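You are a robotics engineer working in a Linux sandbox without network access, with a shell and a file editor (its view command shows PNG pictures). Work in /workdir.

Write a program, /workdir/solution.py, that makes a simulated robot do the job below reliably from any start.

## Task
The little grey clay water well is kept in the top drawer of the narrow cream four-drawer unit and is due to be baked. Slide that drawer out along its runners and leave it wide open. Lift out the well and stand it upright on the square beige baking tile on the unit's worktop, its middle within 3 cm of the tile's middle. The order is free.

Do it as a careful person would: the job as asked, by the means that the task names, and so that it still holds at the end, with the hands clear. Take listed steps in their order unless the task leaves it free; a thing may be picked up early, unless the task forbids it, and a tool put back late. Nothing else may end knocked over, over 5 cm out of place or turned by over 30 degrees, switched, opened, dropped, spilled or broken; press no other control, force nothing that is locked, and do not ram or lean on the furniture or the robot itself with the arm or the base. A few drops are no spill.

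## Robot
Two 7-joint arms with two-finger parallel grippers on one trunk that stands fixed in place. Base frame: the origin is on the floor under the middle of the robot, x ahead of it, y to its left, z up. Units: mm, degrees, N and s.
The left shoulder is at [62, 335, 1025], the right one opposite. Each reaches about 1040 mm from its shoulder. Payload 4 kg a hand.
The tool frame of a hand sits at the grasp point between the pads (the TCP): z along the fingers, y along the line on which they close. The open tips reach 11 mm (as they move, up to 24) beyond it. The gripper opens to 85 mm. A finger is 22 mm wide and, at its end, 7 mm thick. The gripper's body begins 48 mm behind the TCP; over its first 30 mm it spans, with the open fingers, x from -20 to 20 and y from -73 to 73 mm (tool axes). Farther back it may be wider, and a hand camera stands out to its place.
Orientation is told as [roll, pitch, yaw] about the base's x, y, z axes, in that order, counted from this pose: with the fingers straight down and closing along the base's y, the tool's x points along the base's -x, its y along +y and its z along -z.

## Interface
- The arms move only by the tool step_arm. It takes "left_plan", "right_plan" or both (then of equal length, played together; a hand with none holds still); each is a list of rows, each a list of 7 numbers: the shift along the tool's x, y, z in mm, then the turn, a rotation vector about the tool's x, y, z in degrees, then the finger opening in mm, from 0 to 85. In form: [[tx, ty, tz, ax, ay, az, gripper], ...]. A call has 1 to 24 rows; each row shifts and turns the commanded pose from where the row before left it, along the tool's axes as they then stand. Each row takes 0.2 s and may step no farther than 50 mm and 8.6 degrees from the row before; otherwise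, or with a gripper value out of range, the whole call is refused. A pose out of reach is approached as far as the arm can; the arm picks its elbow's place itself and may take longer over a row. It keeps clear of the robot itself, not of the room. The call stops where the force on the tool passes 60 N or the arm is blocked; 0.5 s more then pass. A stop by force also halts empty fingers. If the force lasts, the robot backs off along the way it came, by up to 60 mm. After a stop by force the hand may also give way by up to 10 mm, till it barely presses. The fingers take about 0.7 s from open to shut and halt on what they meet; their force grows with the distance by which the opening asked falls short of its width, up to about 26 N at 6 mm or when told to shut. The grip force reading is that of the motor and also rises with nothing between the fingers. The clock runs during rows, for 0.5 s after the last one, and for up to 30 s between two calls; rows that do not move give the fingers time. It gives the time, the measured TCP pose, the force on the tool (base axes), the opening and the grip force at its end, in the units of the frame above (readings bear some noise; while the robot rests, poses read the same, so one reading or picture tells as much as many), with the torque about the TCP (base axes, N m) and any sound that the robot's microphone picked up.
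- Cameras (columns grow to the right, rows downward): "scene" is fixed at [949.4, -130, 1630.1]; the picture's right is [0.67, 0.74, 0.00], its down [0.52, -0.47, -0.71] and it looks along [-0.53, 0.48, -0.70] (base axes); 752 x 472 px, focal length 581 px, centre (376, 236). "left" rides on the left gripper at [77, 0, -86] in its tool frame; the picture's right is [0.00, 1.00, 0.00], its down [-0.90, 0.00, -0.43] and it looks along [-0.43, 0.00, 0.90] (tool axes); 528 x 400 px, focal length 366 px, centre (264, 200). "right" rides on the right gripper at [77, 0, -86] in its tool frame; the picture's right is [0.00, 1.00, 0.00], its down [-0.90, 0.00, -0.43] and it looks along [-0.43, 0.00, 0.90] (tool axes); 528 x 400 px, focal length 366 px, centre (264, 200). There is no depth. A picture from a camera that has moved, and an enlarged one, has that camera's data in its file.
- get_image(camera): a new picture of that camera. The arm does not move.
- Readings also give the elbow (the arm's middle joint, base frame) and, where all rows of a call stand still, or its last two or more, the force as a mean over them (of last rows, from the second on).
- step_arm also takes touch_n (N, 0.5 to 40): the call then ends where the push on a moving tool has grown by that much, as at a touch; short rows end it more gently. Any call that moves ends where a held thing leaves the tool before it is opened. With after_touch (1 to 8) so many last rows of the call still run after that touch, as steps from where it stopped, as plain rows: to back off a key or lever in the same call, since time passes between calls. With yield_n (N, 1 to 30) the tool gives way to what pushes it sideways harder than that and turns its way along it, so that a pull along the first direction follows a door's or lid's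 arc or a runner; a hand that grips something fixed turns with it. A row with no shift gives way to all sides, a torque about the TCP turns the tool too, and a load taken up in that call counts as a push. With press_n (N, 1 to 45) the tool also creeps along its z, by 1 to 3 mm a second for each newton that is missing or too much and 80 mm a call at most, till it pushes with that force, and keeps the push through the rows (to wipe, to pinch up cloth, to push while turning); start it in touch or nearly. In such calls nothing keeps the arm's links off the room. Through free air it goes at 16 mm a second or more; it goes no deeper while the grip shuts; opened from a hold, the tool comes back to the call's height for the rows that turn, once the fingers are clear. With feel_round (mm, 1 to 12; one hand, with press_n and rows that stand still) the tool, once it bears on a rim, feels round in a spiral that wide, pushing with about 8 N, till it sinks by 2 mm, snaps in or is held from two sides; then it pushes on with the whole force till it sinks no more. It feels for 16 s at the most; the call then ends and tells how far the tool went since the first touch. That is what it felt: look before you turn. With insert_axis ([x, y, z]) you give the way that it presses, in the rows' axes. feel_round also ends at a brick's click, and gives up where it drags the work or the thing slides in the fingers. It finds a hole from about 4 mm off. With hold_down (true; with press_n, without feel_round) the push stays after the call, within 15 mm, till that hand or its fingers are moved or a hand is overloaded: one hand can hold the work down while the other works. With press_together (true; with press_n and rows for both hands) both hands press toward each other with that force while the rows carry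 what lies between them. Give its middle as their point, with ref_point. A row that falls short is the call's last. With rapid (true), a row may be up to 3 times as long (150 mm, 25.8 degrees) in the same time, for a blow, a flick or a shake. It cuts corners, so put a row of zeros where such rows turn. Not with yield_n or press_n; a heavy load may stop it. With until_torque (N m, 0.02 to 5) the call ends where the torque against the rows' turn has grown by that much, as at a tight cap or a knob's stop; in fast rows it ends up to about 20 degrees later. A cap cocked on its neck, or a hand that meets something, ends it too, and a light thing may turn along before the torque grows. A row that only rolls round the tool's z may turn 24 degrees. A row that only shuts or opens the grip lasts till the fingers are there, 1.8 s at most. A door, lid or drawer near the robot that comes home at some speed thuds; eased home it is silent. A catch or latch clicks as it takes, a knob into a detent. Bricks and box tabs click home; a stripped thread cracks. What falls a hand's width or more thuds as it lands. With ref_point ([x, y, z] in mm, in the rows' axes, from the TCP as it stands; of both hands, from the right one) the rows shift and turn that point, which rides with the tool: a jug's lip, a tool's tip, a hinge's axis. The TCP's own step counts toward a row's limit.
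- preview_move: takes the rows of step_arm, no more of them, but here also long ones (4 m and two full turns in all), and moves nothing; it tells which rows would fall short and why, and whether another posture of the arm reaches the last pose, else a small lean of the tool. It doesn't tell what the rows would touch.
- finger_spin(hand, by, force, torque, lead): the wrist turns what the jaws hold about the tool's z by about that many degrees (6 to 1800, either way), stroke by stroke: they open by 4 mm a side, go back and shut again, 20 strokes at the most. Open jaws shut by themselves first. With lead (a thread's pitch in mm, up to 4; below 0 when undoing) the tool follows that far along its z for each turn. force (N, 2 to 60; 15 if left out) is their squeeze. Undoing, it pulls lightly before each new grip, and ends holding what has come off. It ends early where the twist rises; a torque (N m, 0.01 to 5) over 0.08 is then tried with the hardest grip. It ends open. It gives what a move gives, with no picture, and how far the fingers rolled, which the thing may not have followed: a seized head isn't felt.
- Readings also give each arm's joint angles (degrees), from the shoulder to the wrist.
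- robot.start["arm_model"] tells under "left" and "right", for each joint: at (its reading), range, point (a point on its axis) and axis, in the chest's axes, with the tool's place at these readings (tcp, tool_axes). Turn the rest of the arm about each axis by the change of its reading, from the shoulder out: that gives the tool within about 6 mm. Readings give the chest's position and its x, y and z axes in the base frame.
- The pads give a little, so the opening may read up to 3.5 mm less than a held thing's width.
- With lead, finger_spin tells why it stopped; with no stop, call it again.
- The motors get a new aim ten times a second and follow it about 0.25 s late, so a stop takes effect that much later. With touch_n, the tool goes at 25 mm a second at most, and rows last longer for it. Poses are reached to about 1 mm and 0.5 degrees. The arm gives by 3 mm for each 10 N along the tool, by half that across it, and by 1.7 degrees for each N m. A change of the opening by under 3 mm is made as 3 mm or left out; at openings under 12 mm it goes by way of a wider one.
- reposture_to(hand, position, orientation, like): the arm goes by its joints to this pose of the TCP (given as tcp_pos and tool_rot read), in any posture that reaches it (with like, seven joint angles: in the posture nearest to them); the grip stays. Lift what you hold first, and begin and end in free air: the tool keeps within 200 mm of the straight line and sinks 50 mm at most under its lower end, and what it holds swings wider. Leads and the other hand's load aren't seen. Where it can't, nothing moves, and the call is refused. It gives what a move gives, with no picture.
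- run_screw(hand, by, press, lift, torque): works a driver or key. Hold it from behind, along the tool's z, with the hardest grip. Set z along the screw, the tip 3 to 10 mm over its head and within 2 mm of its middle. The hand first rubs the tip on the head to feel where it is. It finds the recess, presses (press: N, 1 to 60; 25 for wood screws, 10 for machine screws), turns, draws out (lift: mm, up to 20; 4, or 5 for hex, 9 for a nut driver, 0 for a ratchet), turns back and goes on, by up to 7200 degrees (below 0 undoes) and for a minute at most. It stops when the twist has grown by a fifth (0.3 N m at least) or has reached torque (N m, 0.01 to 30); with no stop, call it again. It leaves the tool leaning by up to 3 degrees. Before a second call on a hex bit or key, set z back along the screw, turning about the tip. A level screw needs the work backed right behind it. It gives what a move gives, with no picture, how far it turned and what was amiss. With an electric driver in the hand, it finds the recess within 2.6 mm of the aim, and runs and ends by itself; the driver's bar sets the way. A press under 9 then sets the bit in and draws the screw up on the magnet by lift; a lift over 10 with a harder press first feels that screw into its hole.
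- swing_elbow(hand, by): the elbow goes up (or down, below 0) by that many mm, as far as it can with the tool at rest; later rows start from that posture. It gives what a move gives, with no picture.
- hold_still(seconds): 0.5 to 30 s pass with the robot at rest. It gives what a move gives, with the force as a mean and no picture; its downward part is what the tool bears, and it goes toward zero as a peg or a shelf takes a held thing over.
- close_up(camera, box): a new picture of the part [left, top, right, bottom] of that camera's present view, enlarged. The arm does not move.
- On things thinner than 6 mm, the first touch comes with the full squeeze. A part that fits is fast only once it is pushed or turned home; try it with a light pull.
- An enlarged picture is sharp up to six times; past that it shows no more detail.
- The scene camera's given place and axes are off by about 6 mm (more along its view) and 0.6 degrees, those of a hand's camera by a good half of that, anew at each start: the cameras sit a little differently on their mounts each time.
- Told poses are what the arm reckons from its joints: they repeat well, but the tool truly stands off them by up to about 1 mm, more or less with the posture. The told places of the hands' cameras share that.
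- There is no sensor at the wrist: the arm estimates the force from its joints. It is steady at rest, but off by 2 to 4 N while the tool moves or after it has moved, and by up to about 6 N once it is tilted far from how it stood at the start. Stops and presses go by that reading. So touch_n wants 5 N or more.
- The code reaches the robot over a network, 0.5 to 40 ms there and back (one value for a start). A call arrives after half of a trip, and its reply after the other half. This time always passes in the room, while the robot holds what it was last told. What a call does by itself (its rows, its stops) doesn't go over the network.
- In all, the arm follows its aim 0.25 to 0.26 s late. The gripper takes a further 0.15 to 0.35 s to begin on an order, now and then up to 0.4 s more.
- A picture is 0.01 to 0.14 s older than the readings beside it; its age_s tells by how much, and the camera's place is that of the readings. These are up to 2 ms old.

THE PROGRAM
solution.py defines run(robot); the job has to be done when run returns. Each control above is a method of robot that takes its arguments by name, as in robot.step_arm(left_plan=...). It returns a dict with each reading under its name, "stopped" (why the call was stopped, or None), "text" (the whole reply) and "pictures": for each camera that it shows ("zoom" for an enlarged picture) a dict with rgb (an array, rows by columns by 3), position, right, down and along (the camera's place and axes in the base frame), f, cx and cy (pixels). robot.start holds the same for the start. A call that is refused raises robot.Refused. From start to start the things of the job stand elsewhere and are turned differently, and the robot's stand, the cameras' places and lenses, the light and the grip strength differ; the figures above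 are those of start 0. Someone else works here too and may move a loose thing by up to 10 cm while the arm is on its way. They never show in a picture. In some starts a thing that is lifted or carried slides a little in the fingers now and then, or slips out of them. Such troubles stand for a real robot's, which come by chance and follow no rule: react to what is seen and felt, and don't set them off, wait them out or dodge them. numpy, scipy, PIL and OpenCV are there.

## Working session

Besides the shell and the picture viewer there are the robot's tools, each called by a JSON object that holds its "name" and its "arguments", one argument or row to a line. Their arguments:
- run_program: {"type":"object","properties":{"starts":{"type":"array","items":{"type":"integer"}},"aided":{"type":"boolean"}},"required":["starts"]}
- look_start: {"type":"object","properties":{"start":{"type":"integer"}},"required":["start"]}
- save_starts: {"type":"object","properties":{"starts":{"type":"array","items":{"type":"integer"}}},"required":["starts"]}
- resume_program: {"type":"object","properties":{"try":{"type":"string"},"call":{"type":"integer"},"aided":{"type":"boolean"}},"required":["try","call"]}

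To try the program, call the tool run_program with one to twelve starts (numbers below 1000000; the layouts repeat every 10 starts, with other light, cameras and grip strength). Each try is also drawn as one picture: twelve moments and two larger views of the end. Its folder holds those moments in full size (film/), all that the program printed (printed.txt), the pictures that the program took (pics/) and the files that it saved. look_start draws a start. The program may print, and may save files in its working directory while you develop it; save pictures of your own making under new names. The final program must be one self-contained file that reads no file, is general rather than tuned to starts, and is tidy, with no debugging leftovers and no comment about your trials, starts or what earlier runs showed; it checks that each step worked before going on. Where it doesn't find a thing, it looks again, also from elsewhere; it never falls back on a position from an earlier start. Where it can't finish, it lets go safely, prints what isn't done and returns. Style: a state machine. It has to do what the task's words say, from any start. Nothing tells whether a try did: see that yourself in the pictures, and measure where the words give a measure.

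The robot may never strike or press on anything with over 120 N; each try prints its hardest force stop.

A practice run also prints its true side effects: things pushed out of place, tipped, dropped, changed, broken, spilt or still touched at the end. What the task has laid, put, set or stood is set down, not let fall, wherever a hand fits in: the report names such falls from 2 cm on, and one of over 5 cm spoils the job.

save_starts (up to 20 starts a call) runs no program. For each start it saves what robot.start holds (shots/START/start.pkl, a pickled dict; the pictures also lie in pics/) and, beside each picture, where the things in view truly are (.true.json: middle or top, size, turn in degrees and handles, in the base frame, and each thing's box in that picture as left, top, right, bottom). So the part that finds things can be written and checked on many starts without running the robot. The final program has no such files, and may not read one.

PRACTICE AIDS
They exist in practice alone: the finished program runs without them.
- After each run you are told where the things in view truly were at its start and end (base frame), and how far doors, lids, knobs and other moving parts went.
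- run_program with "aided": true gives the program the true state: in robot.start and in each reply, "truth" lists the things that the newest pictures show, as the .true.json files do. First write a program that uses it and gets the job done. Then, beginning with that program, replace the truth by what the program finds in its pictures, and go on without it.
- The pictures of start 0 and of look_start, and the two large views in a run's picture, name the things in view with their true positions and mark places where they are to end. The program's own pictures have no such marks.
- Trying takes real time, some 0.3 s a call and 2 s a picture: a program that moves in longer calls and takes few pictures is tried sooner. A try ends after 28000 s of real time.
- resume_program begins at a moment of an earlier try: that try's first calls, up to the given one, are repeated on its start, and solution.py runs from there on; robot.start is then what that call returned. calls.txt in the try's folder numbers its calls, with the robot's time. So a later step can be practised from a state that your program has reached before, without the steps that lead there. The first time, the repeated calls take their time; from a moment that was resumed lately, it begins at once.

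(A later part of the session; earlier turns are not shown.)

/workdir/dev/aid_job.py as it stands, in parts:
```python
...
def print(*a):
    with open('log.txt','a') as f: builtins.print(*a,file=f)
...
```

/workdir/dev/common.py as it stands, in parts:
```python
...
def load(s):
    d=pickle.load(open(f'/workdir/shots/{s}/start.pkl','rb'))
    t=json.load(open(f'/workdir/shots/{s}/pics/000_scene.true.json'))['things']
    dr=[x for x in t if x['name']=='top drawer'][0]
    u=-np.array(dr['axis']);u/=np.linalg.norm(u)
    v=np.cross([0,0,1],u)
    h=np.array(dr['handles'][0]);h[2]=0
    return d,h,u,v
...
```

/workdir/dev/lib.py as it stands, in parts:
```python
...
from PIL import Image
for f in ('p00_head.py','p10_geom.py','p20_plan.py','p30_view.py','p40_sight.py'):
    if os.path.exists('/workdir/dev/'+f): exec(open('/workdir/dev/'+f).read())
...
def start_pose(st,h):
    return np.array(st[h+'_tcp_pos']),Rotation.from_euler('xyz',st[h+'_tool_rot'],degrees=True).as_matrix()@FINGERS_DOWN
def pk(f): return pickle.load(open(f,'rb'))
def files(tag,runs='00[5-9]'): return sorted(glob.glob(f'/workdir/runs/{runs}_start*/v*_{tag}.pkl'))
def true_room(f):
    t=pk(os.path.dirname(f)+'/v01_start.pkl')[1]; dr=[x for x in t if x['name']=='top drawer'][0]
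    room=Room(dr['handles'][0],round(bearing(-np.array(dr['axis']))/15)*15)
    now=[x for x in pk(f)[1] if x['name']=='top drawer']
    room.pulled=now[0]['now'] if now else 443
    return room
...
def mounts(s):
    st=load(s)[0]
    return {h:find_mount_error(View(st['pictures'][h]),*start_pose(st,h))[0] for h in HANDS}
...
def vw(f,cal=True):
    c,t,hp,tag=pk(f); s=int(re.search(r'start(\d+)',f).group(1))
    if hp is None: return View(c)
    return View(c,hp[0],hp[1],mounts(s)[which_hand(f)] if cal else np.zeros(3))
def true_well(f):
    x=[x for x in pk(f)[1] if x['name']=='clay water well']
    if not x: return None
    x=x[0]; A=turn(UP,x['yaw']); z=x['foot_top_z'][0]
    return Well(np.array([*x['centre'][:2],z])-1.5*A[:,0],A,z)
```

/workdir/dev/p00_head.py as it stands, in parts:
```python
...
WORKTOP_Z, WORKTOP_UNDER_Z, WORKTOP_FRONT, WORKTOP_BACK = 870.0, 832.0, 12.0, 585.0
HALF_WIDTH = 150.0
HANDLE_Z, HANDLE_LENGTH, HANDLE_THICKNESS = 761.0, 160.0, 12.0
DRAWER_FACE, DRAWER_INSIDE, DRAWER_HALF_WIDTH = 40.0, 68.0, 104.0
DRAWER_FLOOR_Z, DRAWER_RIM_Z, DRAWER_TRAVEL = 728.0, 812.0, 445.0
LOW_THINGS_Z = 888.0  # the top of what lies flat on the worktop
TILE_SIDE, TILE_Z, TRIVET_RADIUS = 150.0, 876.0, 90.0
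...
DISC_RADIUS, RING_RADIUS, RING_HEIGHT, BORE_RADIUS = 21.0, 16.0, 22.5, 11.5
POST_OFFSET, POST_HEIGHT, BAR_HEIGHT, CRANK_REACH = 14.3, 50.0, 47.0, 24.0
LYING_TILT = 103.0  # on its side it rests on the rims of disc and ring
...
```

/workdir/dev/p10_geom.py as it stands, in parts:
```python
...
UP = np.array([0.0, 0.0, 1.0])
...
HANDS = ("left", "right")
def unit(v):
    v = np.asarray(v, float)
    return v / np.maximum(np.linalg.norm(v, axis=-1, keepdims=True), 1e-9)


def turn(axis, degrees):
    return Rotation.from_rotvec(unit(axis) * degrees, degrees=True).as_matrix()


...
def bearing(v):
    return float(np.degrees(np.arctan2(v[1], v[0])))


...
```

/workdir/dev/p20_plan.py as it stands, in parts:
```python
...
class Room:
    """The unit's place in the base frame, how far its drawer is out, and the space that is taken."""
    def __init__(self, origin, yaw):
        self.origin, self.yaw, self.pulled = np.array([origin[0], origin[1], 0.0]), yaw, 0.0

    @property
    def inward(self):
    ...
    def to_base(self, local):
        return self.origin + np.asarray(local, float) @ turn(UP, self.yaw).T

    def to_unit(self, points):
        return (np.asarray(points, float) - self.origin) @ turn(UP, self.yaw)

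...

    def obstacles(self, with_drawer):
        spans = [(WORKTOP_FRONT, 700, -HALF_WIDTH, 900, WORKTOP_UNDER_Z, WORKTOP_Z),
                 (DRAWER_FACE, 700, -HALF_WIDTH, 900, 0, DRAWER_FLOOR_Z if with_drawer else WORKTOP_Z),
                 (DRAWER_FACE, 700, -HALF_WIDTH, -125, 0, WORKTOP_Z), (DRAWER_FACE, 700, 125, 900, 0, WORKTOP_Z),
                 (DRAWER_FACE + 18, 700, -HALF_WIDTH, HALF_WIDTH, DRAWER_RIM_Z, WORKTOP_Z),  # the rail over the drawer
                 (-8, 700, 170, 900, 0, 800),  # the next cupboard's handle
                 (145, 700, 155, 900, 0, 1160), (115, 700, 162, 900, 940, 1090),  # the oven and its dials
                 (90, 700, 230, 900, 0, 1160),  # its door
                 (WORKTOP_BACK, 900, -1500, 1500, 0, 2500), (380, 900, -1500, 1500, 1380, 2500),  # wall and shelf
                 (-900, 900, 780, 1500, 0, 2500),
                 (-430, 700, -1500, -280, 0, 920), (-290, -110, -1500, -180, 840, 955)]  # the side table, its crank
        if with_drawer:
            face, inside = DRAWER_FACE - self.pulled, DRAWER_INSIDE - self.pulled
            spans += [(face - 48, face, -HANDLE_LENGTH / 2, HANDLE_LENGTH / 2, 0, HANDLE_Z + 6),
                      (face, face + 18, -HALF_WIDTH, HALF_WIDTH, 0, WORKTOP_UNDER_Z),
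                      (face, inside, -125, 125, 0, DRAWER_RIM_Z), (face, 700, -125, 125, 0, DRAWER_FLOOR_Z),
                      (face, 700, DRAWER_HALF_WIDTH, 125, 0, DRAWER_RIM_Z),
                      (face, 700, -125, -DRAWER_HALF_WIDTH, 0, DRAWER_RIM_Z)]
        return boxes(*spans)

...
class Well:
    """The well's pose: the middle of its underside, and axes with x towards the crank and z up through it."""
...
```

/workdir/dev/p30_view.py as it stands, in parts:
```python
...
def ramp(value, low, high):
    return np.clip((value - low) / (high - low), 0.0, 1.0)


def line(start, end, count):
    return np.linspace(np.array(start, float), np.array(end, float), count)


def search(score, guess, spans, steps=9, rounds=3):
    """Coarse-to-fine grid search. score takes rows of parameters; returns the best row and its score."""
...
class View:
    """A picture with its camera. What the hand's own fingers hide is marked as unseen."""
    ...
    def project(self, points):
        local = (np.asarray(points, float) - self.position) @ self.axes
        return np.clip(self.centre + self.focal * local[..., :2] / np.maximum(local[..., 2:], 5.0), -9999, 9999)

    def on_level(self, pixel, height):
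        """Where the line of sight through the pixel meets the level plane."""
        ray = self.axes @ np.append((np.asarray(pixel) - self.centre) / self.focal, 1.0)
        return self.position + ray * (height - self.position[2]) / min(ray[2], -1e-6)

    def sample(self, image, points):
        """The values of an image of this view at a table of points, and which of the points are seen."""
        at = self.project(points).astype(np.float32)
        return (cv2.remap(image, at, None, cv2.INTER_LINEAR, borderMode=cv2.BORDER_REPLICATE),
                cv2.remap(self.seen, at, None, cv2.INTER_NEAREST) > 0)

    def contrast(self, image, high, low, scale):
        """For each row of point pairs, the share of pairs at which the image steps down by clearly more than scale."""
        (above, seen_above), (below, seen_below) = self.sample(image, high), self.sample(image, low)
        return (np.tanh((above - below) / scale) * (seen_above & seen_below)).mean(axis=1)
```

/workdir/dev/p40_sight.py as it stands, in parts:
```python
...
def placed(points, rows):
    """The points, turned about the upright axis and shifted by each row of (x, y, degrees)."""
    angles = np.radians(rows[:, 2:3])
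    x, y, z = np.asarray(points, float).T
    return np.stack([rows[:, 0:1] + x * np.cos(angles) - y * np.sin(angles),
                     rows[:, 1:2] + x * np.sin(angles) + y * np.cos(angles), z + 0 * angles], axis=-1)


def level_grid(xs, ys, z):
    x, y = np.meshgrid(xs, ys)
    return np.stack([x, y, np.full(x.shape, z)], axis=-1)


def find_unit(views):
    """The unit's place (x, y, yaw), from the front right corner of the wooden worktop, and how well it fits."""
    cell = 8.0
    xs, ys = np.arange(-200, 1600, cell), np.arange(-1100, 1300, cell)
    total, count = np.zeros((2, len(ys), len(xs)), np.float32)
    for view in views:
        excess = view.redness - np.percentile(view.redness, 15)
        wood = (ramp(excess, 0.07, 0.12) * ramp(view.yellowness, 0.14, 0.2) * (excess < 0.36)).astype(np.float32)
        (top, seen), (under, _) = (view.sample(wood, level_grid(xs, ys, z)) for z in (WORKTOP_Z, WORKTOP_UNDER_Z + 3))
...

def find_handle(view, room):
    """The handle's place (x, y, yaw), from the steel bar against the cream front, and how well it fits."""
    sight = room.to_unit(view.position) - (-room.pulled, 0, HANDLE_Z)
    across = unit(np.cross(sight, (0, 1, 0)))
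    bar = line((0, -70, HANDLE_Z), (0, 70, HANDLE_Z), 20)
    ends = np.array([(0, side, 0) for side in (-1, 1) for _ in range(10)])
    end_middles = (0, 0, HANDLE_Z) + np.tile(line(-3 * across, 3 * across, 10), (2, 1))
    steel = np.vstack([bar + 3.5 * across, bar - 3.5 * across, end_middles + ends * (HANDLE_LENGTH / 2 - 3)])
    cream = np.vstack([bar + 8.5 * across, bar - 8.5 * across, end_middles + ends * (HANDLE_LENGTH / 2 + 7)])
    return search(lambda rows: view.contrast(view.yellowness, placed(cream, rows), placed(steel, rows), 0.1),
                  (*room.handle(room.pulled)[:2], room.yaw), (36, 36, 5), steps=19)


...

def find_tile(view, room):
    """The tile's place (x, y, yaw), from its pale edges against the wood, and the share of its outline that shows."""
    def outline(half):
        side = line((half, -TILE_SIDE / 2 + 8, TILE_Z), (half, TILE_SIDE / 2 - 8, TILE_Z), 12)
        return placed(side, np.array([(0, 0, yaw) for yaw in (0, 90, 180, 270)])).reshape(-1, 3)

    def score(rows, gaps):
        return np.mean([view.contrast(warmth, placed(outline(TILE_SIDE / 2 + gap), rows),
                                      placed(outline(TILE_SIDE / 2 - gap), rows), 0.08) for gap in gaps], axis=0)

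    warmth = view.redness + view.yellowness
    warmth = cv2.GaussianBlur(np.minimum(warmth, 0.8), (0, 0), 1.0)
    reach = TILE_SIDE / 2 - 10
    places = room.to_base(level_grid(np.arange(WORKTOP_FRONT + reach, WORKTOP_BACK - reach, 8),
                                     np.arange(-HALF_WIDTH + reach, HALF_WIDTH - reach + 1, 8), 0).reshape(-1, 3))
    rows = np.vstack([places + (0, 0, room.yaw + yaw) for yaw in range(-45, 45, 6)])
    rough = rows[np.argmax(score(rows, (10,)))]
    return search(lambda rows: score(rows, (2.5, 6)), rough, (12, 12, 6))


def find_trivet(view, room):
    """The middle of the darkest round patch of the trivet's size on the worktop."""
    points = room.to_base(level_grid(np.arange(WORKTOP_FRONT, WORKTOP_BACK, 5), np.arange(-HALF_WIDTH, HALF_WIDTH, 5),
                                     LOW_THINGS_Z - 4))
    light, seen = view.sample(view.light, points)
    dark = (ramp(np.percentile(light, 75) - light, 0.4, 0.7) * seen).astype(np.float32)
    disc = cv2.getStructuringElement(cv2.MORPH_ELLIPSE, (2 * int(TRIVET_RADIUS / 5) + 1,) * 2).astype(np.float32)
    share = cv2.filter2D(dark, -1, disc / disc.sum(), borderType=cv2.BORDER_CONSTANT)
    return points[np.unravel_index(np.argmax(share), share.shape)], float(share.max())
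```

View /tmp/a.png

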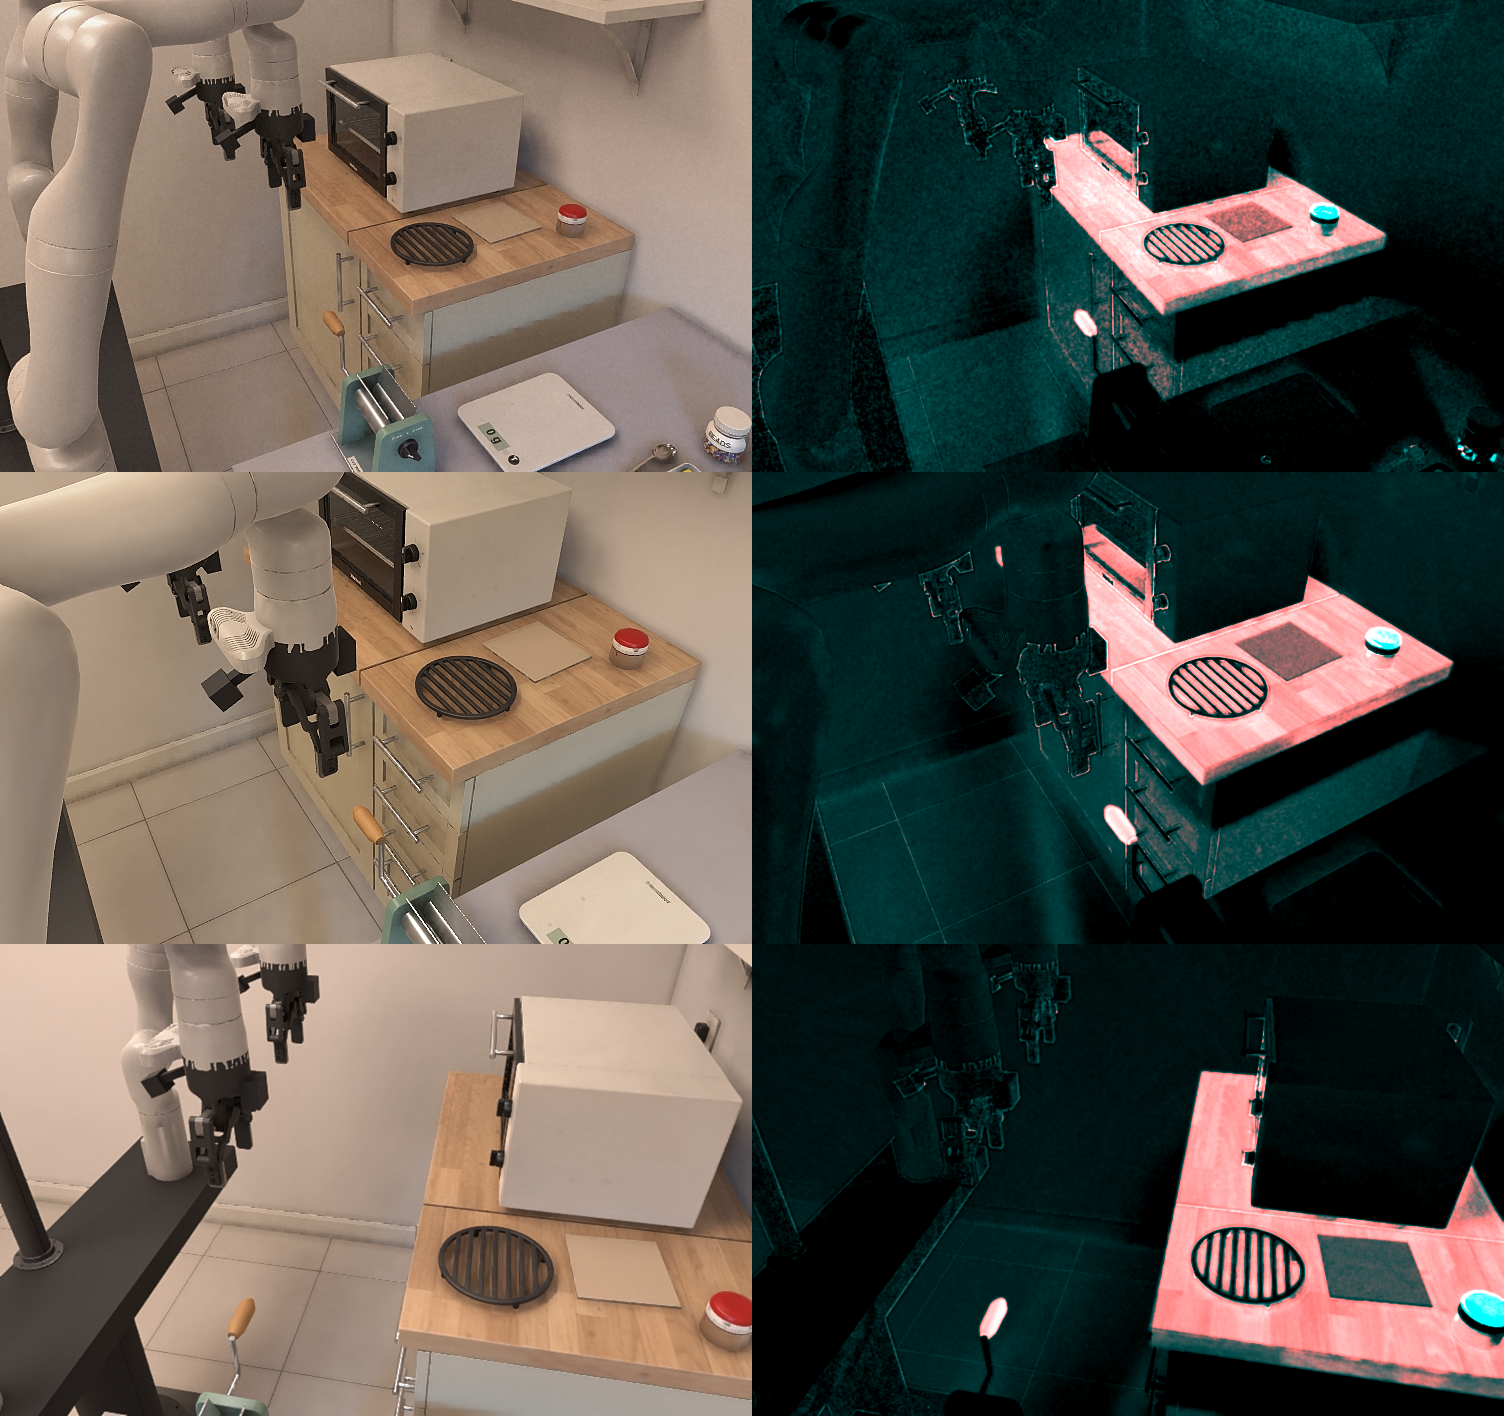

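```bash
cd /workdir/dev && sed -i 's/DRAWER_FLOOR_Z, DRAWER_RIM_Z, DRAWER_TRAVEL = 728.0, 812.0, 445.0/DRAWER_FLOOR_Z, DRAWER_RIM_Z, DRAWER_TRAVEL = 728.0, 802.0, 445.0/' p00_head.py && python - <<'EOF'
p=open('p20_plan.py').read()
p=p.replace('''        self.origin, self.yaw, self.pulled = np.array([origin[0], origin[1], 0.0]), yaw, 0.0
''','''        self.origin, self.yaw, self.pulled = np.array([origin[0], origin[1], 0.0]), yaw, 0.0
        self.tile = self.trivet = None  # the tile as (x, y, yaw), the trivet as its middle
''')
p=p.replace('''    def obstacles(self, with_drawer):''','''    def height_at(self, point):
        """The height of whatever lies on the worktop there."""
        if self.tile is not None:
            on_tile = np.append(point[:2] - self.tile[:2], 0) @ turn(UP, self.tile[2])
            if np.abs(on_tile).max() < TILE_SIDE / 2:
                return TILE_Z
        if self.trivet is not None and np.linalg.norm(point[:2] - self.trivet[:2]) < TRIVET_RADIUS:
            return LOW_THINGS_Z
        return WORKTOP_Z

    def floor_seen(self, view, pixel):
        """The height of the floor under a low thing seen at that pixel; None if it is off worktop and drawer."""
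        point = view.on_level(pixel, TILE_Z + 6)
        u, v, _ = self.to_unit(point)
        if view.position[2] > LOW_THINGS_Z and WORKTOP_FRONT < u < WORKTOP_BACK and v > -HALF_WIDTH:
            return self.height_at(point)
        u, v, _ = self.to_unit(view.on_level(pixel, DRAWER_FLOOR_Z + 6))
        if -30 < u + self.pulled - DRAWER_INSIDE < 530 and abs(v) < DRAWER_HALF_WIDTH + 30:
            return DRAWER_FLOOR_Z
        return None

    def obstacles(self, with_drawer):''')
open('p20_plan.py','w').write(p)

s=open('p40_sight.py').read()
i=s.index("def find_unit"); j=s.index("def find_handle")
s=s[:i]+'''def worktop_outline(depth):
    """Points at that depth inside the front edge and the right edge of the worktop."""
    return (line((WORKTOP_FRONT + depth, 10 - HALF_WIDTH, WORKTOP_Z), (WORKTOP_FRONT + depth, 480, WORKTOP_Z), 36),
            line((WORKTOP_FRONT + 10, depth - HALF_WIDTH, WORKTOP_Z),
                 (WORKTOP_BACK - 10, depth - HALF_WIDTH, WORKTOP_Z), 36))


def find_unit(views):
    """The unit's place (x, y, yaw), from the front right corner of the wooden worktop, and how well it fits."""
    cell = 8.0
    xs, ys = np.arange(-200, 1600, cell), np.arange(-1100, 1300, cell)
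    total, count = np.zeros((2, len(ys), len(xs)), np.float32)
    for view in views:
        excess = view.redness - np.percentile(view.redness, 15)
        wood = (ramp(excess, 0.07, 0.12) * ramp(view.yellowness, 0.14, 0.2) * (excess < 0.36)).astype(np.float32)
        wood, seen = view.sample(wood, level_grid(xs, ys, WORKTOP_Z))
        total += (2 * wood - 1) * seen
        count += seen

    def wood_at(depths, rows):
        points = placed(np.vstack([edge for depth in depths for edge in worktop_outline(depth)]), rows)
        at = ((points[..., :2] - (xs[0], ys[0])) / cell).astype(np.float32)
        return cv2.remap(total / np.maximum(count, 1), at, None, cv2.INTER_LINEAR).mean(axis=1)

    places = level_grid(np.arange(250, 1000, 25), np.arange(-700, 701, 25), 0).reshape(-1, 3)
    rough = []
    for yaw in range(-100, 101, 5):
        scores = wood_at((15, 45), places + (0, 0, yaw)) - wood_at((-35, -65), places + (0, 0, yaw))
        rough.append((scores.max(), *places[np.argmax(scores), :2], yaw))
    guess = Room(max(rough)[1:3], max(rough)[3])

    def outline_seen(view, depth):
        """Where an edge's face is turned to the camera, its lower rim is what stands out against the room."""
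        facing = guess.to_unit(view.position)[:2] < (WORKTOP_FRONT, -HALF_WIDTH)
        return np.vstack([edge - UP * (WORKTOP_Z - WORKTOP_UNDER_Z) * shows
                          for edge, shows in zip(worktop_outline(depth), facing)])

    def score(rows):
        return sum(view.contrast(view.redness, placed(outline_seen(view, gap), rows),
                                 placed(outline_seen(view, -gap), rows), 0.08)
                   for view in views for gap in (4, 12)) / 2

    return search(score, max(rough)[1:], (56, 56, 7), steps=17)


'''+s[j:]
s=s.replace("end_middles = (0, 0, HANDLE_Z) + np.tile","near_side = unit(sight * (1, 0, 1)) * (HANDLE_THICKNESS / 2 - 1)\n    end_middles = (0, 0, HANDLE_Z) + near_side + np.tile")
s=s.replace("(HANDLE_LENGTH / 2 + 7)","(HANDLE_LENGTH / 2 + 3)")
i=s.index("def find_tile"); j=s.index("def find_trivet")
s=s[:i]+'''def find_tile(view, room):
    """The tile's place (x, y, yaw), from its pale edges against the wood, and the share of its outline that shows.

    Where the picture leaves the place open, the one nearest to where the tile was last seen is taken.
    """
    def outline(half):
        side = line((half, -TILE_SIDE / 2 + 8, TILE_Z), (half, TILE_SIDE / 2 - 8, TILE_Z), 12)
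        return placed(side, np.array([(0, 0, yaw) for yaw in (0, 90, 180, 270)])).reshape(-1, 3)

    def score(rows, gaps):
        fit = np.mean([view.contrast(warmth, placed(outline(TILE_SIDE / 2 + gap), rows),
                                     placed(outline(TILE_SIDE / 2 - gap), rows), 0.08) for gap in gaps], axis=0)
        if room.tile is None:
            return fit
        return fit - 0.05 * np.tanh(np.linalg.norm(rows[:, :2] - room.tile[:2], axis=1) / 20)

    top = room.to_base(level_grid(np.arange(WORKTOP_FRONT, WORKTOP_BACK, 8), np.arange(-HALF_WIDTH, HALF_WIDTH, 8),
                                  WORKTOP_Z))
    (light, seen), (warmth, _) = (view.sample(image, top) for image in (view.light, view.redness + view.yellowness))
    if seen.sum() < 100:
        return None, 0.0
    wood = np.percentile(warmth[seen], 75)
    warmth = view.redness + view.yellowness
    not_tile = (view.light < np.percentile(light[seen], 75) - 0.6) | (warmth < wood - 0.3)
    warmth = cv2.GaussianBlur(np.where(not_tile, wood, np.minimum(warmth, wood)).astype(np.float32), (0, 0), 1.0)
    places = top[7:-7, 7:-7].reshape(-1, 3) * (1, 1, 0)
    rows = np.vstack([places + (0, 0, room.yaw + yaw) for yaw in range(-45, 45, 6)])
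    return search(lambda rows: score(rows, (2.5, 6)), rows[np.argmax(score(rows, (10,)))], (12, 12, 6))


'''+s[j:]
s+='''

class WellFinder:
    """Finds the well by drawing it in trial poses and comparing the drawings with the picture's colours."""

    GRAIN, PATCH, STAMP = 0.8, 100, 54  # mm a pixel; half sizes of the patch searched and of a drawing, in pixels
    WEIGHTS = (1.0, 0.5, 1.5)  # of grass, stone and timber

    def __init__(self, view, room):
        self.view, self.room = view, room
        red, yellow = view.redness, view.yellowness
        self.grass = ramp(yellow - 3 * red, 0.4, 0.9) * ramp(yellow, 0.45, 0.75) * view.seen
        self.timber = ramp(red, 0.40, 0.52) * ramp(yellow - 0.4 * red, 0.0, 0.15) * view.seen
        self.grey = 1 - ramp(np.abs(red - 0.17) + np.abs(yellow - 0.16), 0.2, 0.35)

    def find(self):
        """The well that fits best, or None."""
        found = [self.fit(pixel, floor) for pixel, floor in self.seeds()]
        _, best = max(found, key=lambda entry: entry[0], default=(0, None))
        return best if best and best.fit > 0.35 else None

    def seeds(self):
        """Pixels and floor heights of the likeliest spots of green or red-brown."""
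        for image in (self.grass, self.timber):
            spots = cv2.dilate((image > 0.5).astype(np.uint8), np.ones((5, 5), np.uint8))
            _, _, stats, middles = cv2.connectedComponentsWithStats(spots)
            by_size = [index for index in np.argsort(-stats[1:, cv2.CC_STAT_AREA]) + 1
                       if stats[index, cv2.CC_STAT_AREA] > 45]
            floors = [(middles[index], self.room.floor_seen(self.view, middles[index])) for index in by_size]
            yield from [(pixel, floor) for pixel, floor in floors if floor is not None][:2]

    def fit(self, pixel, floor):
        """The score and pose that fit best near the pixel."""
        middle = self.view.on_level(pixel, floor + 12)
        poses = [(yaw, 0, 0) for yaw in range(0, 180, 15)]
        poses += [(yaw, LYING_TILT, roll) for yaw in range(0, 360, 20) for roll in (60, 90, 120)]
        for yaw_step, roll_step in ((6, 12), (2, 6), (0, 0)):
            score, fit, middle, (yaw, tilt, roll) = self.match(middle, floor, poses)
            middle_pixel = self.view.project(middle - UP * 12)
            floor = self.room.floor_seen(self.view, middle_pixel) or floor
            middle = self.view.on_level(self.view.project(middle), floor + 12)
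            poses = [(yaw + a * yaw_step, tilt, roll + b * roll_step)
                     for a in range(-2, 3) for b in ((-1, 0, 1) if tilt else (0,))]
        well = self.posed(middle, floor, (yaw, tilt, roll))
        well.fit = fit
        return score, well

    @staticmethod
    def posed(middle, floor, pose):
        yaw, tilt, roll = pose
        axes = turn(UP, yaw) @ turn([0, 1, 0], tilt) @ turn(UP, roll)
        base = middle - 15 * axes[:, 2]
        return Well(np.array([*base[:2], floor + DISC_RADIUS * np.sin(np.radians(tilt))]), axes, floor)

    def match(self, middle, floor, poses):
        """Slides a drawing of each pose over the picture round the point; returns the best match."""
        centre = self.view.project(middle + UP * 10)
        scale = (middle - self.view.position) @ self.view.axes[:, 2] / self.view.focal / self.GRAIN
        warp = np.column_stack([scale * np.eye(2), self.PATCH - scale * centre])
        grass, grey, timber, light, seen = (
            cv2.warpAffine(image.astype(np.float32), warp, (2 * self.PATCH + 1,) * 2)
            for image in (self.grass, self.grey, self.timber, self.view.light, self.view.seen))
        stone = grey * ramp(np.percentile(light, 80) - light, 0.1, 0.35)
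        evidence = np.dstack([(2 * image - 1) * weight * seen
                              for image, weight in zip((grass, stone, timber), self.WEIGHTS)]).astype(np.float32)
        matches = []
        for pose in poses:
            drawing = self.draw(self.posed(middle, floor, pose), centre, scale)
            _, score, _, at = cv2.minMaxLoc(cv2.matchTemplate(evidence, drawing, cv2.TM_CCORR))
            matches.append((score, score / max((drawing * self.WEIGHTS).sum(), 1), at, pose))
        score, fit, at, pose = max(matches)
        shift = (np.array(at) + self.STAMP - self.PATCH) / scale
        return score, fit, self.view.on_level(self.view.project(middle) + shift, floor + 12), pose

    def draw(self, well, centre, scale):
        """The well as the camera would see it: one layer each for grass, stone and timber."""
        drawing = np.zeros((2 * self.STAMP + 1, 2 * self.STAMP + 1, 3), np.uint8)
        angles = np.linspace(0, 2 * np.pi, 16, endpoint=False)

        def pixels(points):
            at = (self.view.project(well.base + np.array(points) @ well.axes.T) - centre) * scale + self.STAMP
            return np.round(at * 16).astype(np.int32)

        def drum(radius, heights, colour):
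            rims = [np.column_stack([radius * np.cos(angles), radius * np.sin(angles), z + 0 * angles]) for z in heights]
            cv2.fillConvexPoly(drawing, cv2.convexHull(pixels(np.vstack(rims))), colour, shift=4)

        def rod(start, end, thickness, colour):
            cv2.line(drawing, *map(tuple, pixels([start, end]).tolist()), colour, round(thickness / self.GRAIN), shift=4)

        height = (self.view.position - well.base) @ well.axes[:, 2]
        parts = [lambda: drum(DISC_RADIUS - 0.5, (0, 2), (1, 0, 0)),
                 lambda: drum(RING_RADIUS - 0.5, (2, RING_HEIGHT), (0, 1, 0)),
                 lambda: drum(BORE_RADIUS, (RING_HEIGHT,), (0, 0, 0)) if height > RING_HEIGHT else None,
                 lambda: [rod((x, 0, RING_HEIGHT + 2), (x, 0, BAR_HEIGHT), 3.2, (0, 0, 1))
                          for x in (-POST_OFFSET, POST_OFFSET)],
                 lambda: rod((-POST_OFFSET - 1, 0, BAR_HEIGHT), (POST_OFFSET + 1, 0, BAR_HEIGHT), 3.2, (0, 0, 1)),
                 lambda: rod((-3, 0, BAR_HEIGHT), (3, 0, BAR_HEIGHT), 6.4, (0, 0, 0))]
        for part in parts if height > 0 else parts[::-1]:
            part()
        return drawing.astype(np.float32)
'''
open('p40_sight.py','w').write(s)
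EOF
cat > c4.py <<'EOF'
from lib import *
def err(r,p,room,pulled=0): return np.array([*(room.to_unit([p[0],p[1],0])[:2]+[pulled,0]),(p[2]-room.yaw+180)%360-180])
def stat(n,E): E=np.array(E); print(n,len(E),'mean',E.mean(0),'std',E.std(0),'max',np.abs(E).max(0),'min score %.2f'%(E[:,-1].min()/10))
A=[];B=[];C=[];D=[]
for s in range(20):
    st,h,u,v=load(s); room=Room(h,round(bearing(u)/15)*15); V=View(st['pictures']['scene'])
    p,sc=find_unit([V]); r=Room(p,p[2])
    vs=[View(st['pictures'][k],start_pose(st,k),85,mounts(s)[k]) for k in HANDS]
    p2,sc2=find_unit([V]+vs)
    tl,ts=find_tile(V,r); tv,tvs=find_trivet(V,r)
    A.append([*err(r,p,room),sc*10]);B.append([*err(r,p2,room),sc2*10]);C.append([*(err(r,tl,r)-[335,35,0]),ts*10]);D.append([*r.to_unit(tv)[:2],tvs*10])
stat('unit',A);stat('unit all',B);stat('tile',C);stat('trivet',D)
rng=np.random.default_rng(0)
for tag,fn,sp in(('handle',find_handle,25),('handle2',find_handle,8),('drawer',find_drawer,7)):
    E=[]
    for f in files(tag):
        if 'left_handle' in f: continue
        room=true_room(f); r=Room(room.origin+rng.uniform(-sp,sp,3),room.yaw+rng.uniform(-sp,sp)/10); r.pulled=room.pulled
        p,sc=fn(vw(f),r); E.append([*err(r,p,room,room.pulled),sc*10])
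    stat(tag,E)
for tag in('over','after','lifted','end','over_s'):
    print(tag)
    for f in files(tag):
        room=true_room(f); room.tile=np.array([*room.to_base([338,31,0])[:2],room.yaw]); p,sc=find_tile(vw(f),room)
        if sc>.15: print('  ',f[18:29],err(room,p,room)-[335,35,0],'%.2f'%sc,end='')
    print()
EOF
python c4.py
cat > c6.py <<'EOF'
from lib import *
for tag in sys.argv[1:]:
    E=[];t=time.time()
    for f in files(tag):
        if tag=='drawer' and 'zdrawer' in f: continue
        room=true_room(f); room.tile=np.array([*room.to_base([335,35,0])[:2],room.yaw+3]); room.trivet=room.to_base([140,0,888])
        v=vw(f); w=WellFinder(v,room).find(); T=true_well(f)
        if w is None or T is None or not w.upright or w.floor!=T.floor: print('  ?',f[18:],T and T.base,w and (w.base,w.upright,round(w.fit,2))); continue
        hp=pk(f)[2]; d=w.base-T.base; fw=unit((T.base-v.position)*[1,1,0])
        E.append([d@fw,d@np.cross(UP,fw),(bearing(w.axes[:,0])-bearing(T.axes[:,0])+90)%180-90,w.fit*10])
    E=np.array(E); print(tag,len(E),'mean',E.mean(0),'std',E.std(0),'max',np.abs(E).max(0),'min fit %.2f'%(E[:,-1].min()/10),'%.1fs each'%((time.time()-t)/len(E)))
EOF
python c6.py drawer zdrawer high hover near after
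```

```text
unit 20 mean [-2.7  2.7 -0.1  8. ] std [7.3 8.6 0.5 0.8] max [18.9 29.6  1.   9.2] min score 0.62
unit all 20 mean [-2.5  2.9 -0.1 11.6] std [3.6 7.7 0.3 1.4] max [ 9.3 27.1  0.8 14.4] min score 0.96
tile 20 mean [ 2.9 -2.5  3.   8.6] std [2.9 5.  0.2 0.6] max [ 8.2 22.5  3.4  9.6] min score 0.71
trivet 20 mean [144.2  -1.5   7.9] std [2.5 4.8 1. ] max [147.   20.    9.9] min score 0.68
handle 14 mean [-1.5  0.1 -0.2  7.1] std [0.9 1.1 0.5 0.2] max [3.  2.1 0.9 7.4] min score 0.68
handle2 14 mean [-1.7  0.3 -0.3  6.9] std [1.2 1.5 0.6 0.3] max [3.3 2.9 1.6 7.2] min score 0.61
drawer 14 mean [ 3.4 -0.6  0.   6.7] std [5.2 1.2 0.2 0.7] max [22.   2.4  0.5  7.5] min score 0.46
over
   start0/v11_ [-0.  -1.4  0.8] 0.49   start7/v11_ [ 1.1 -1.9  3.6] 0.45   start15/v19 [ 1.4 -3.2  3.3] 0.46   start3/v11_ [-4.3  2.9  3.4] 0.41   start3/v19_ [ 0.3 -0.1  4.7] 0.51   start4/v11_ [-11.   -5.7   0.1] 0.40   start4/v20_ [-3.8 -1.4  2.2] 0.50   start9/v11_ [ 2.1 -0.1  2.8] 0.55   start11/v13 [-5.7 -0.8  2.1] 0.41   start11/v21 [-0.5 -2.2  3.4] 0.52   start12/v13 [-0.4 -2.2  3.3] 0.47   start16/v13 [-2.1 -1.9  3.1] 0.69   start16/v21 [ 0.6 -2.3  4.9] 0.49   start18/v13 [-1.  -0.6  3.5] 0.45
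after
   start0/v14_ [ 1.7 -1.   1.3] 0.63   start7/v14_ [-0.1 -1.9  4.1] 0.33   start15/v14 [-250.8   -8.6    0.5] 0.21   start15/v22 [ 0.6 -2.6  3. ] 0.38   start3/v14_ [-2.8  2.6  3.4] 0.65   start3/v22_ [ 0.3 -0.2  5.3] 0.59   start4/v14_ [-10.5  -6.2   0.8] 0.56   start4/v23_ [-4.5 -1.2  2.5] 0.66   start9/v14_ [1.9 0.2 3.1] 0.60   start11/v23 [-1.3 -1.1  2.9] 0.68   start12/v15 [-0.1 -1.   2.4] 0.75   start16/v15 [-5.1 -4.6  0.3] 0.35   start16/v23 [ 0.8 -1.7  3.1] 0.73   start18/v15 [-1.6 -0.1  3.4] 0.73
lifted
   start7/v10_ [-9.3  1.5  3.9] 0.15   start15/v18 [-4.6 45.8  0.1] 0.18   start3/v18_ [-258.5   46.5    2. ] 0.16   start11/v20 [-252.4   -1.6    1.2] 0.18   start16/v12 [-2.7 -2.5  2.1] 0.30
end
   start0/v15_ [  1.  -11.3   2.4] 0.92   start3/v23_ [  2.1 -12.3   2.3] 0.76   start4/v24_ [2.4 5.7 3.2] 0.90   start9/v15_ [-0.2  1.3  2.2] 0.94   start11/v24 [-1.5  3.4  2.4] 0.86   start12/v16 [-5.1  5.2  2.2] 0.87   start16/v24 [ 9.4 -4.9  2.9] 0.76   start18/v16 [-0.6 -4.4  2.8] 0.52
over_s
   start0/v12_ [  0.3 -11.9   3. ] 0.85   start3/v12_ [  2.1 -12.4   2.7] 0.82   start3/v20_ [  2.  -14.8   1. ] 0.67   start4/v12_ [2.7 5.6 3.2] 0.90   start4/v21_ [1.8 5.2 4.3] 0.73   start9/v12_ [0.2 0.9 1.6] 0.86   start11/v14 [-1.5  3.4  2.4] 0.87   start11/v22 [-1.7  2.4  1.6] 0.69   start12/v14 [-4.8  2.9  1.6] 0.74   start16/v14 [ 8.9 -5.4  2.8] 0.80   start16/v22 [ 8.3 -6.   3.5] 0.66   start18/v14 [-3.3 -5.1  4.8] 0.65
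  ? start0/v05_drawer.pkl [321.  142.9 728. ] None
  ? start15/v05_drawer.pkl [381.9 151.5 728. ] None
  ? start2/v05_drawer.pkl [604.9  57.8 728. ] None
  ? start3/v05_drawer.pkl [411.5 117.1 728. ] None
  ? start8/v05_drawer.pkl None None
  ? start9/v05_drawer.pkl [511.7 161.8 728. ] None
  ? start12/v06_drawer.pkl [604.9  57.8 728. ] None
  ? start18/v06_drawer.pkl [671.7 -42.8 728. ] None
drawer 6 mean [-0.3  0.3  2.2  4.2] std [1.5 1.4 4.7 0.4] max [ 3.1  1.8 12.   4.8] min fit 0.37 4.0s each
zdrawer 4 mean [-1.4 -0.8 -0.5  7.6] std [0.9 1.3 1.1 0.2] max [2.6 1.8 2.  7.9] min fit 0.74 1.2s each
high 6 mean [-0.2  0.1  0.2  5.1] std [1.  0.7 1.8 0.8] max [1.7 1.  3.  6.5] min fit 0.40 1.2s each
hover 16 mean [-0.3  0.2  0.   6.4] std [0.9 1.3 0.9 0.7] max [2.3 2.6 2.  7.7] min fit 0.51 1.2s each
near 15 mean [-0.3  0.1  0.4  6.8] std [0.9 1.1 1.1 0.6] max [2.1 2.4 3.  7.8] min fit 0.60 1.3s each
after 15 mean [-1.1 -0.3 -0.2  6.5] std [1.1 1.  0.7 0.9] max [3.1 2.5 1.  7.9] min fit 0.46 1.3s each
```

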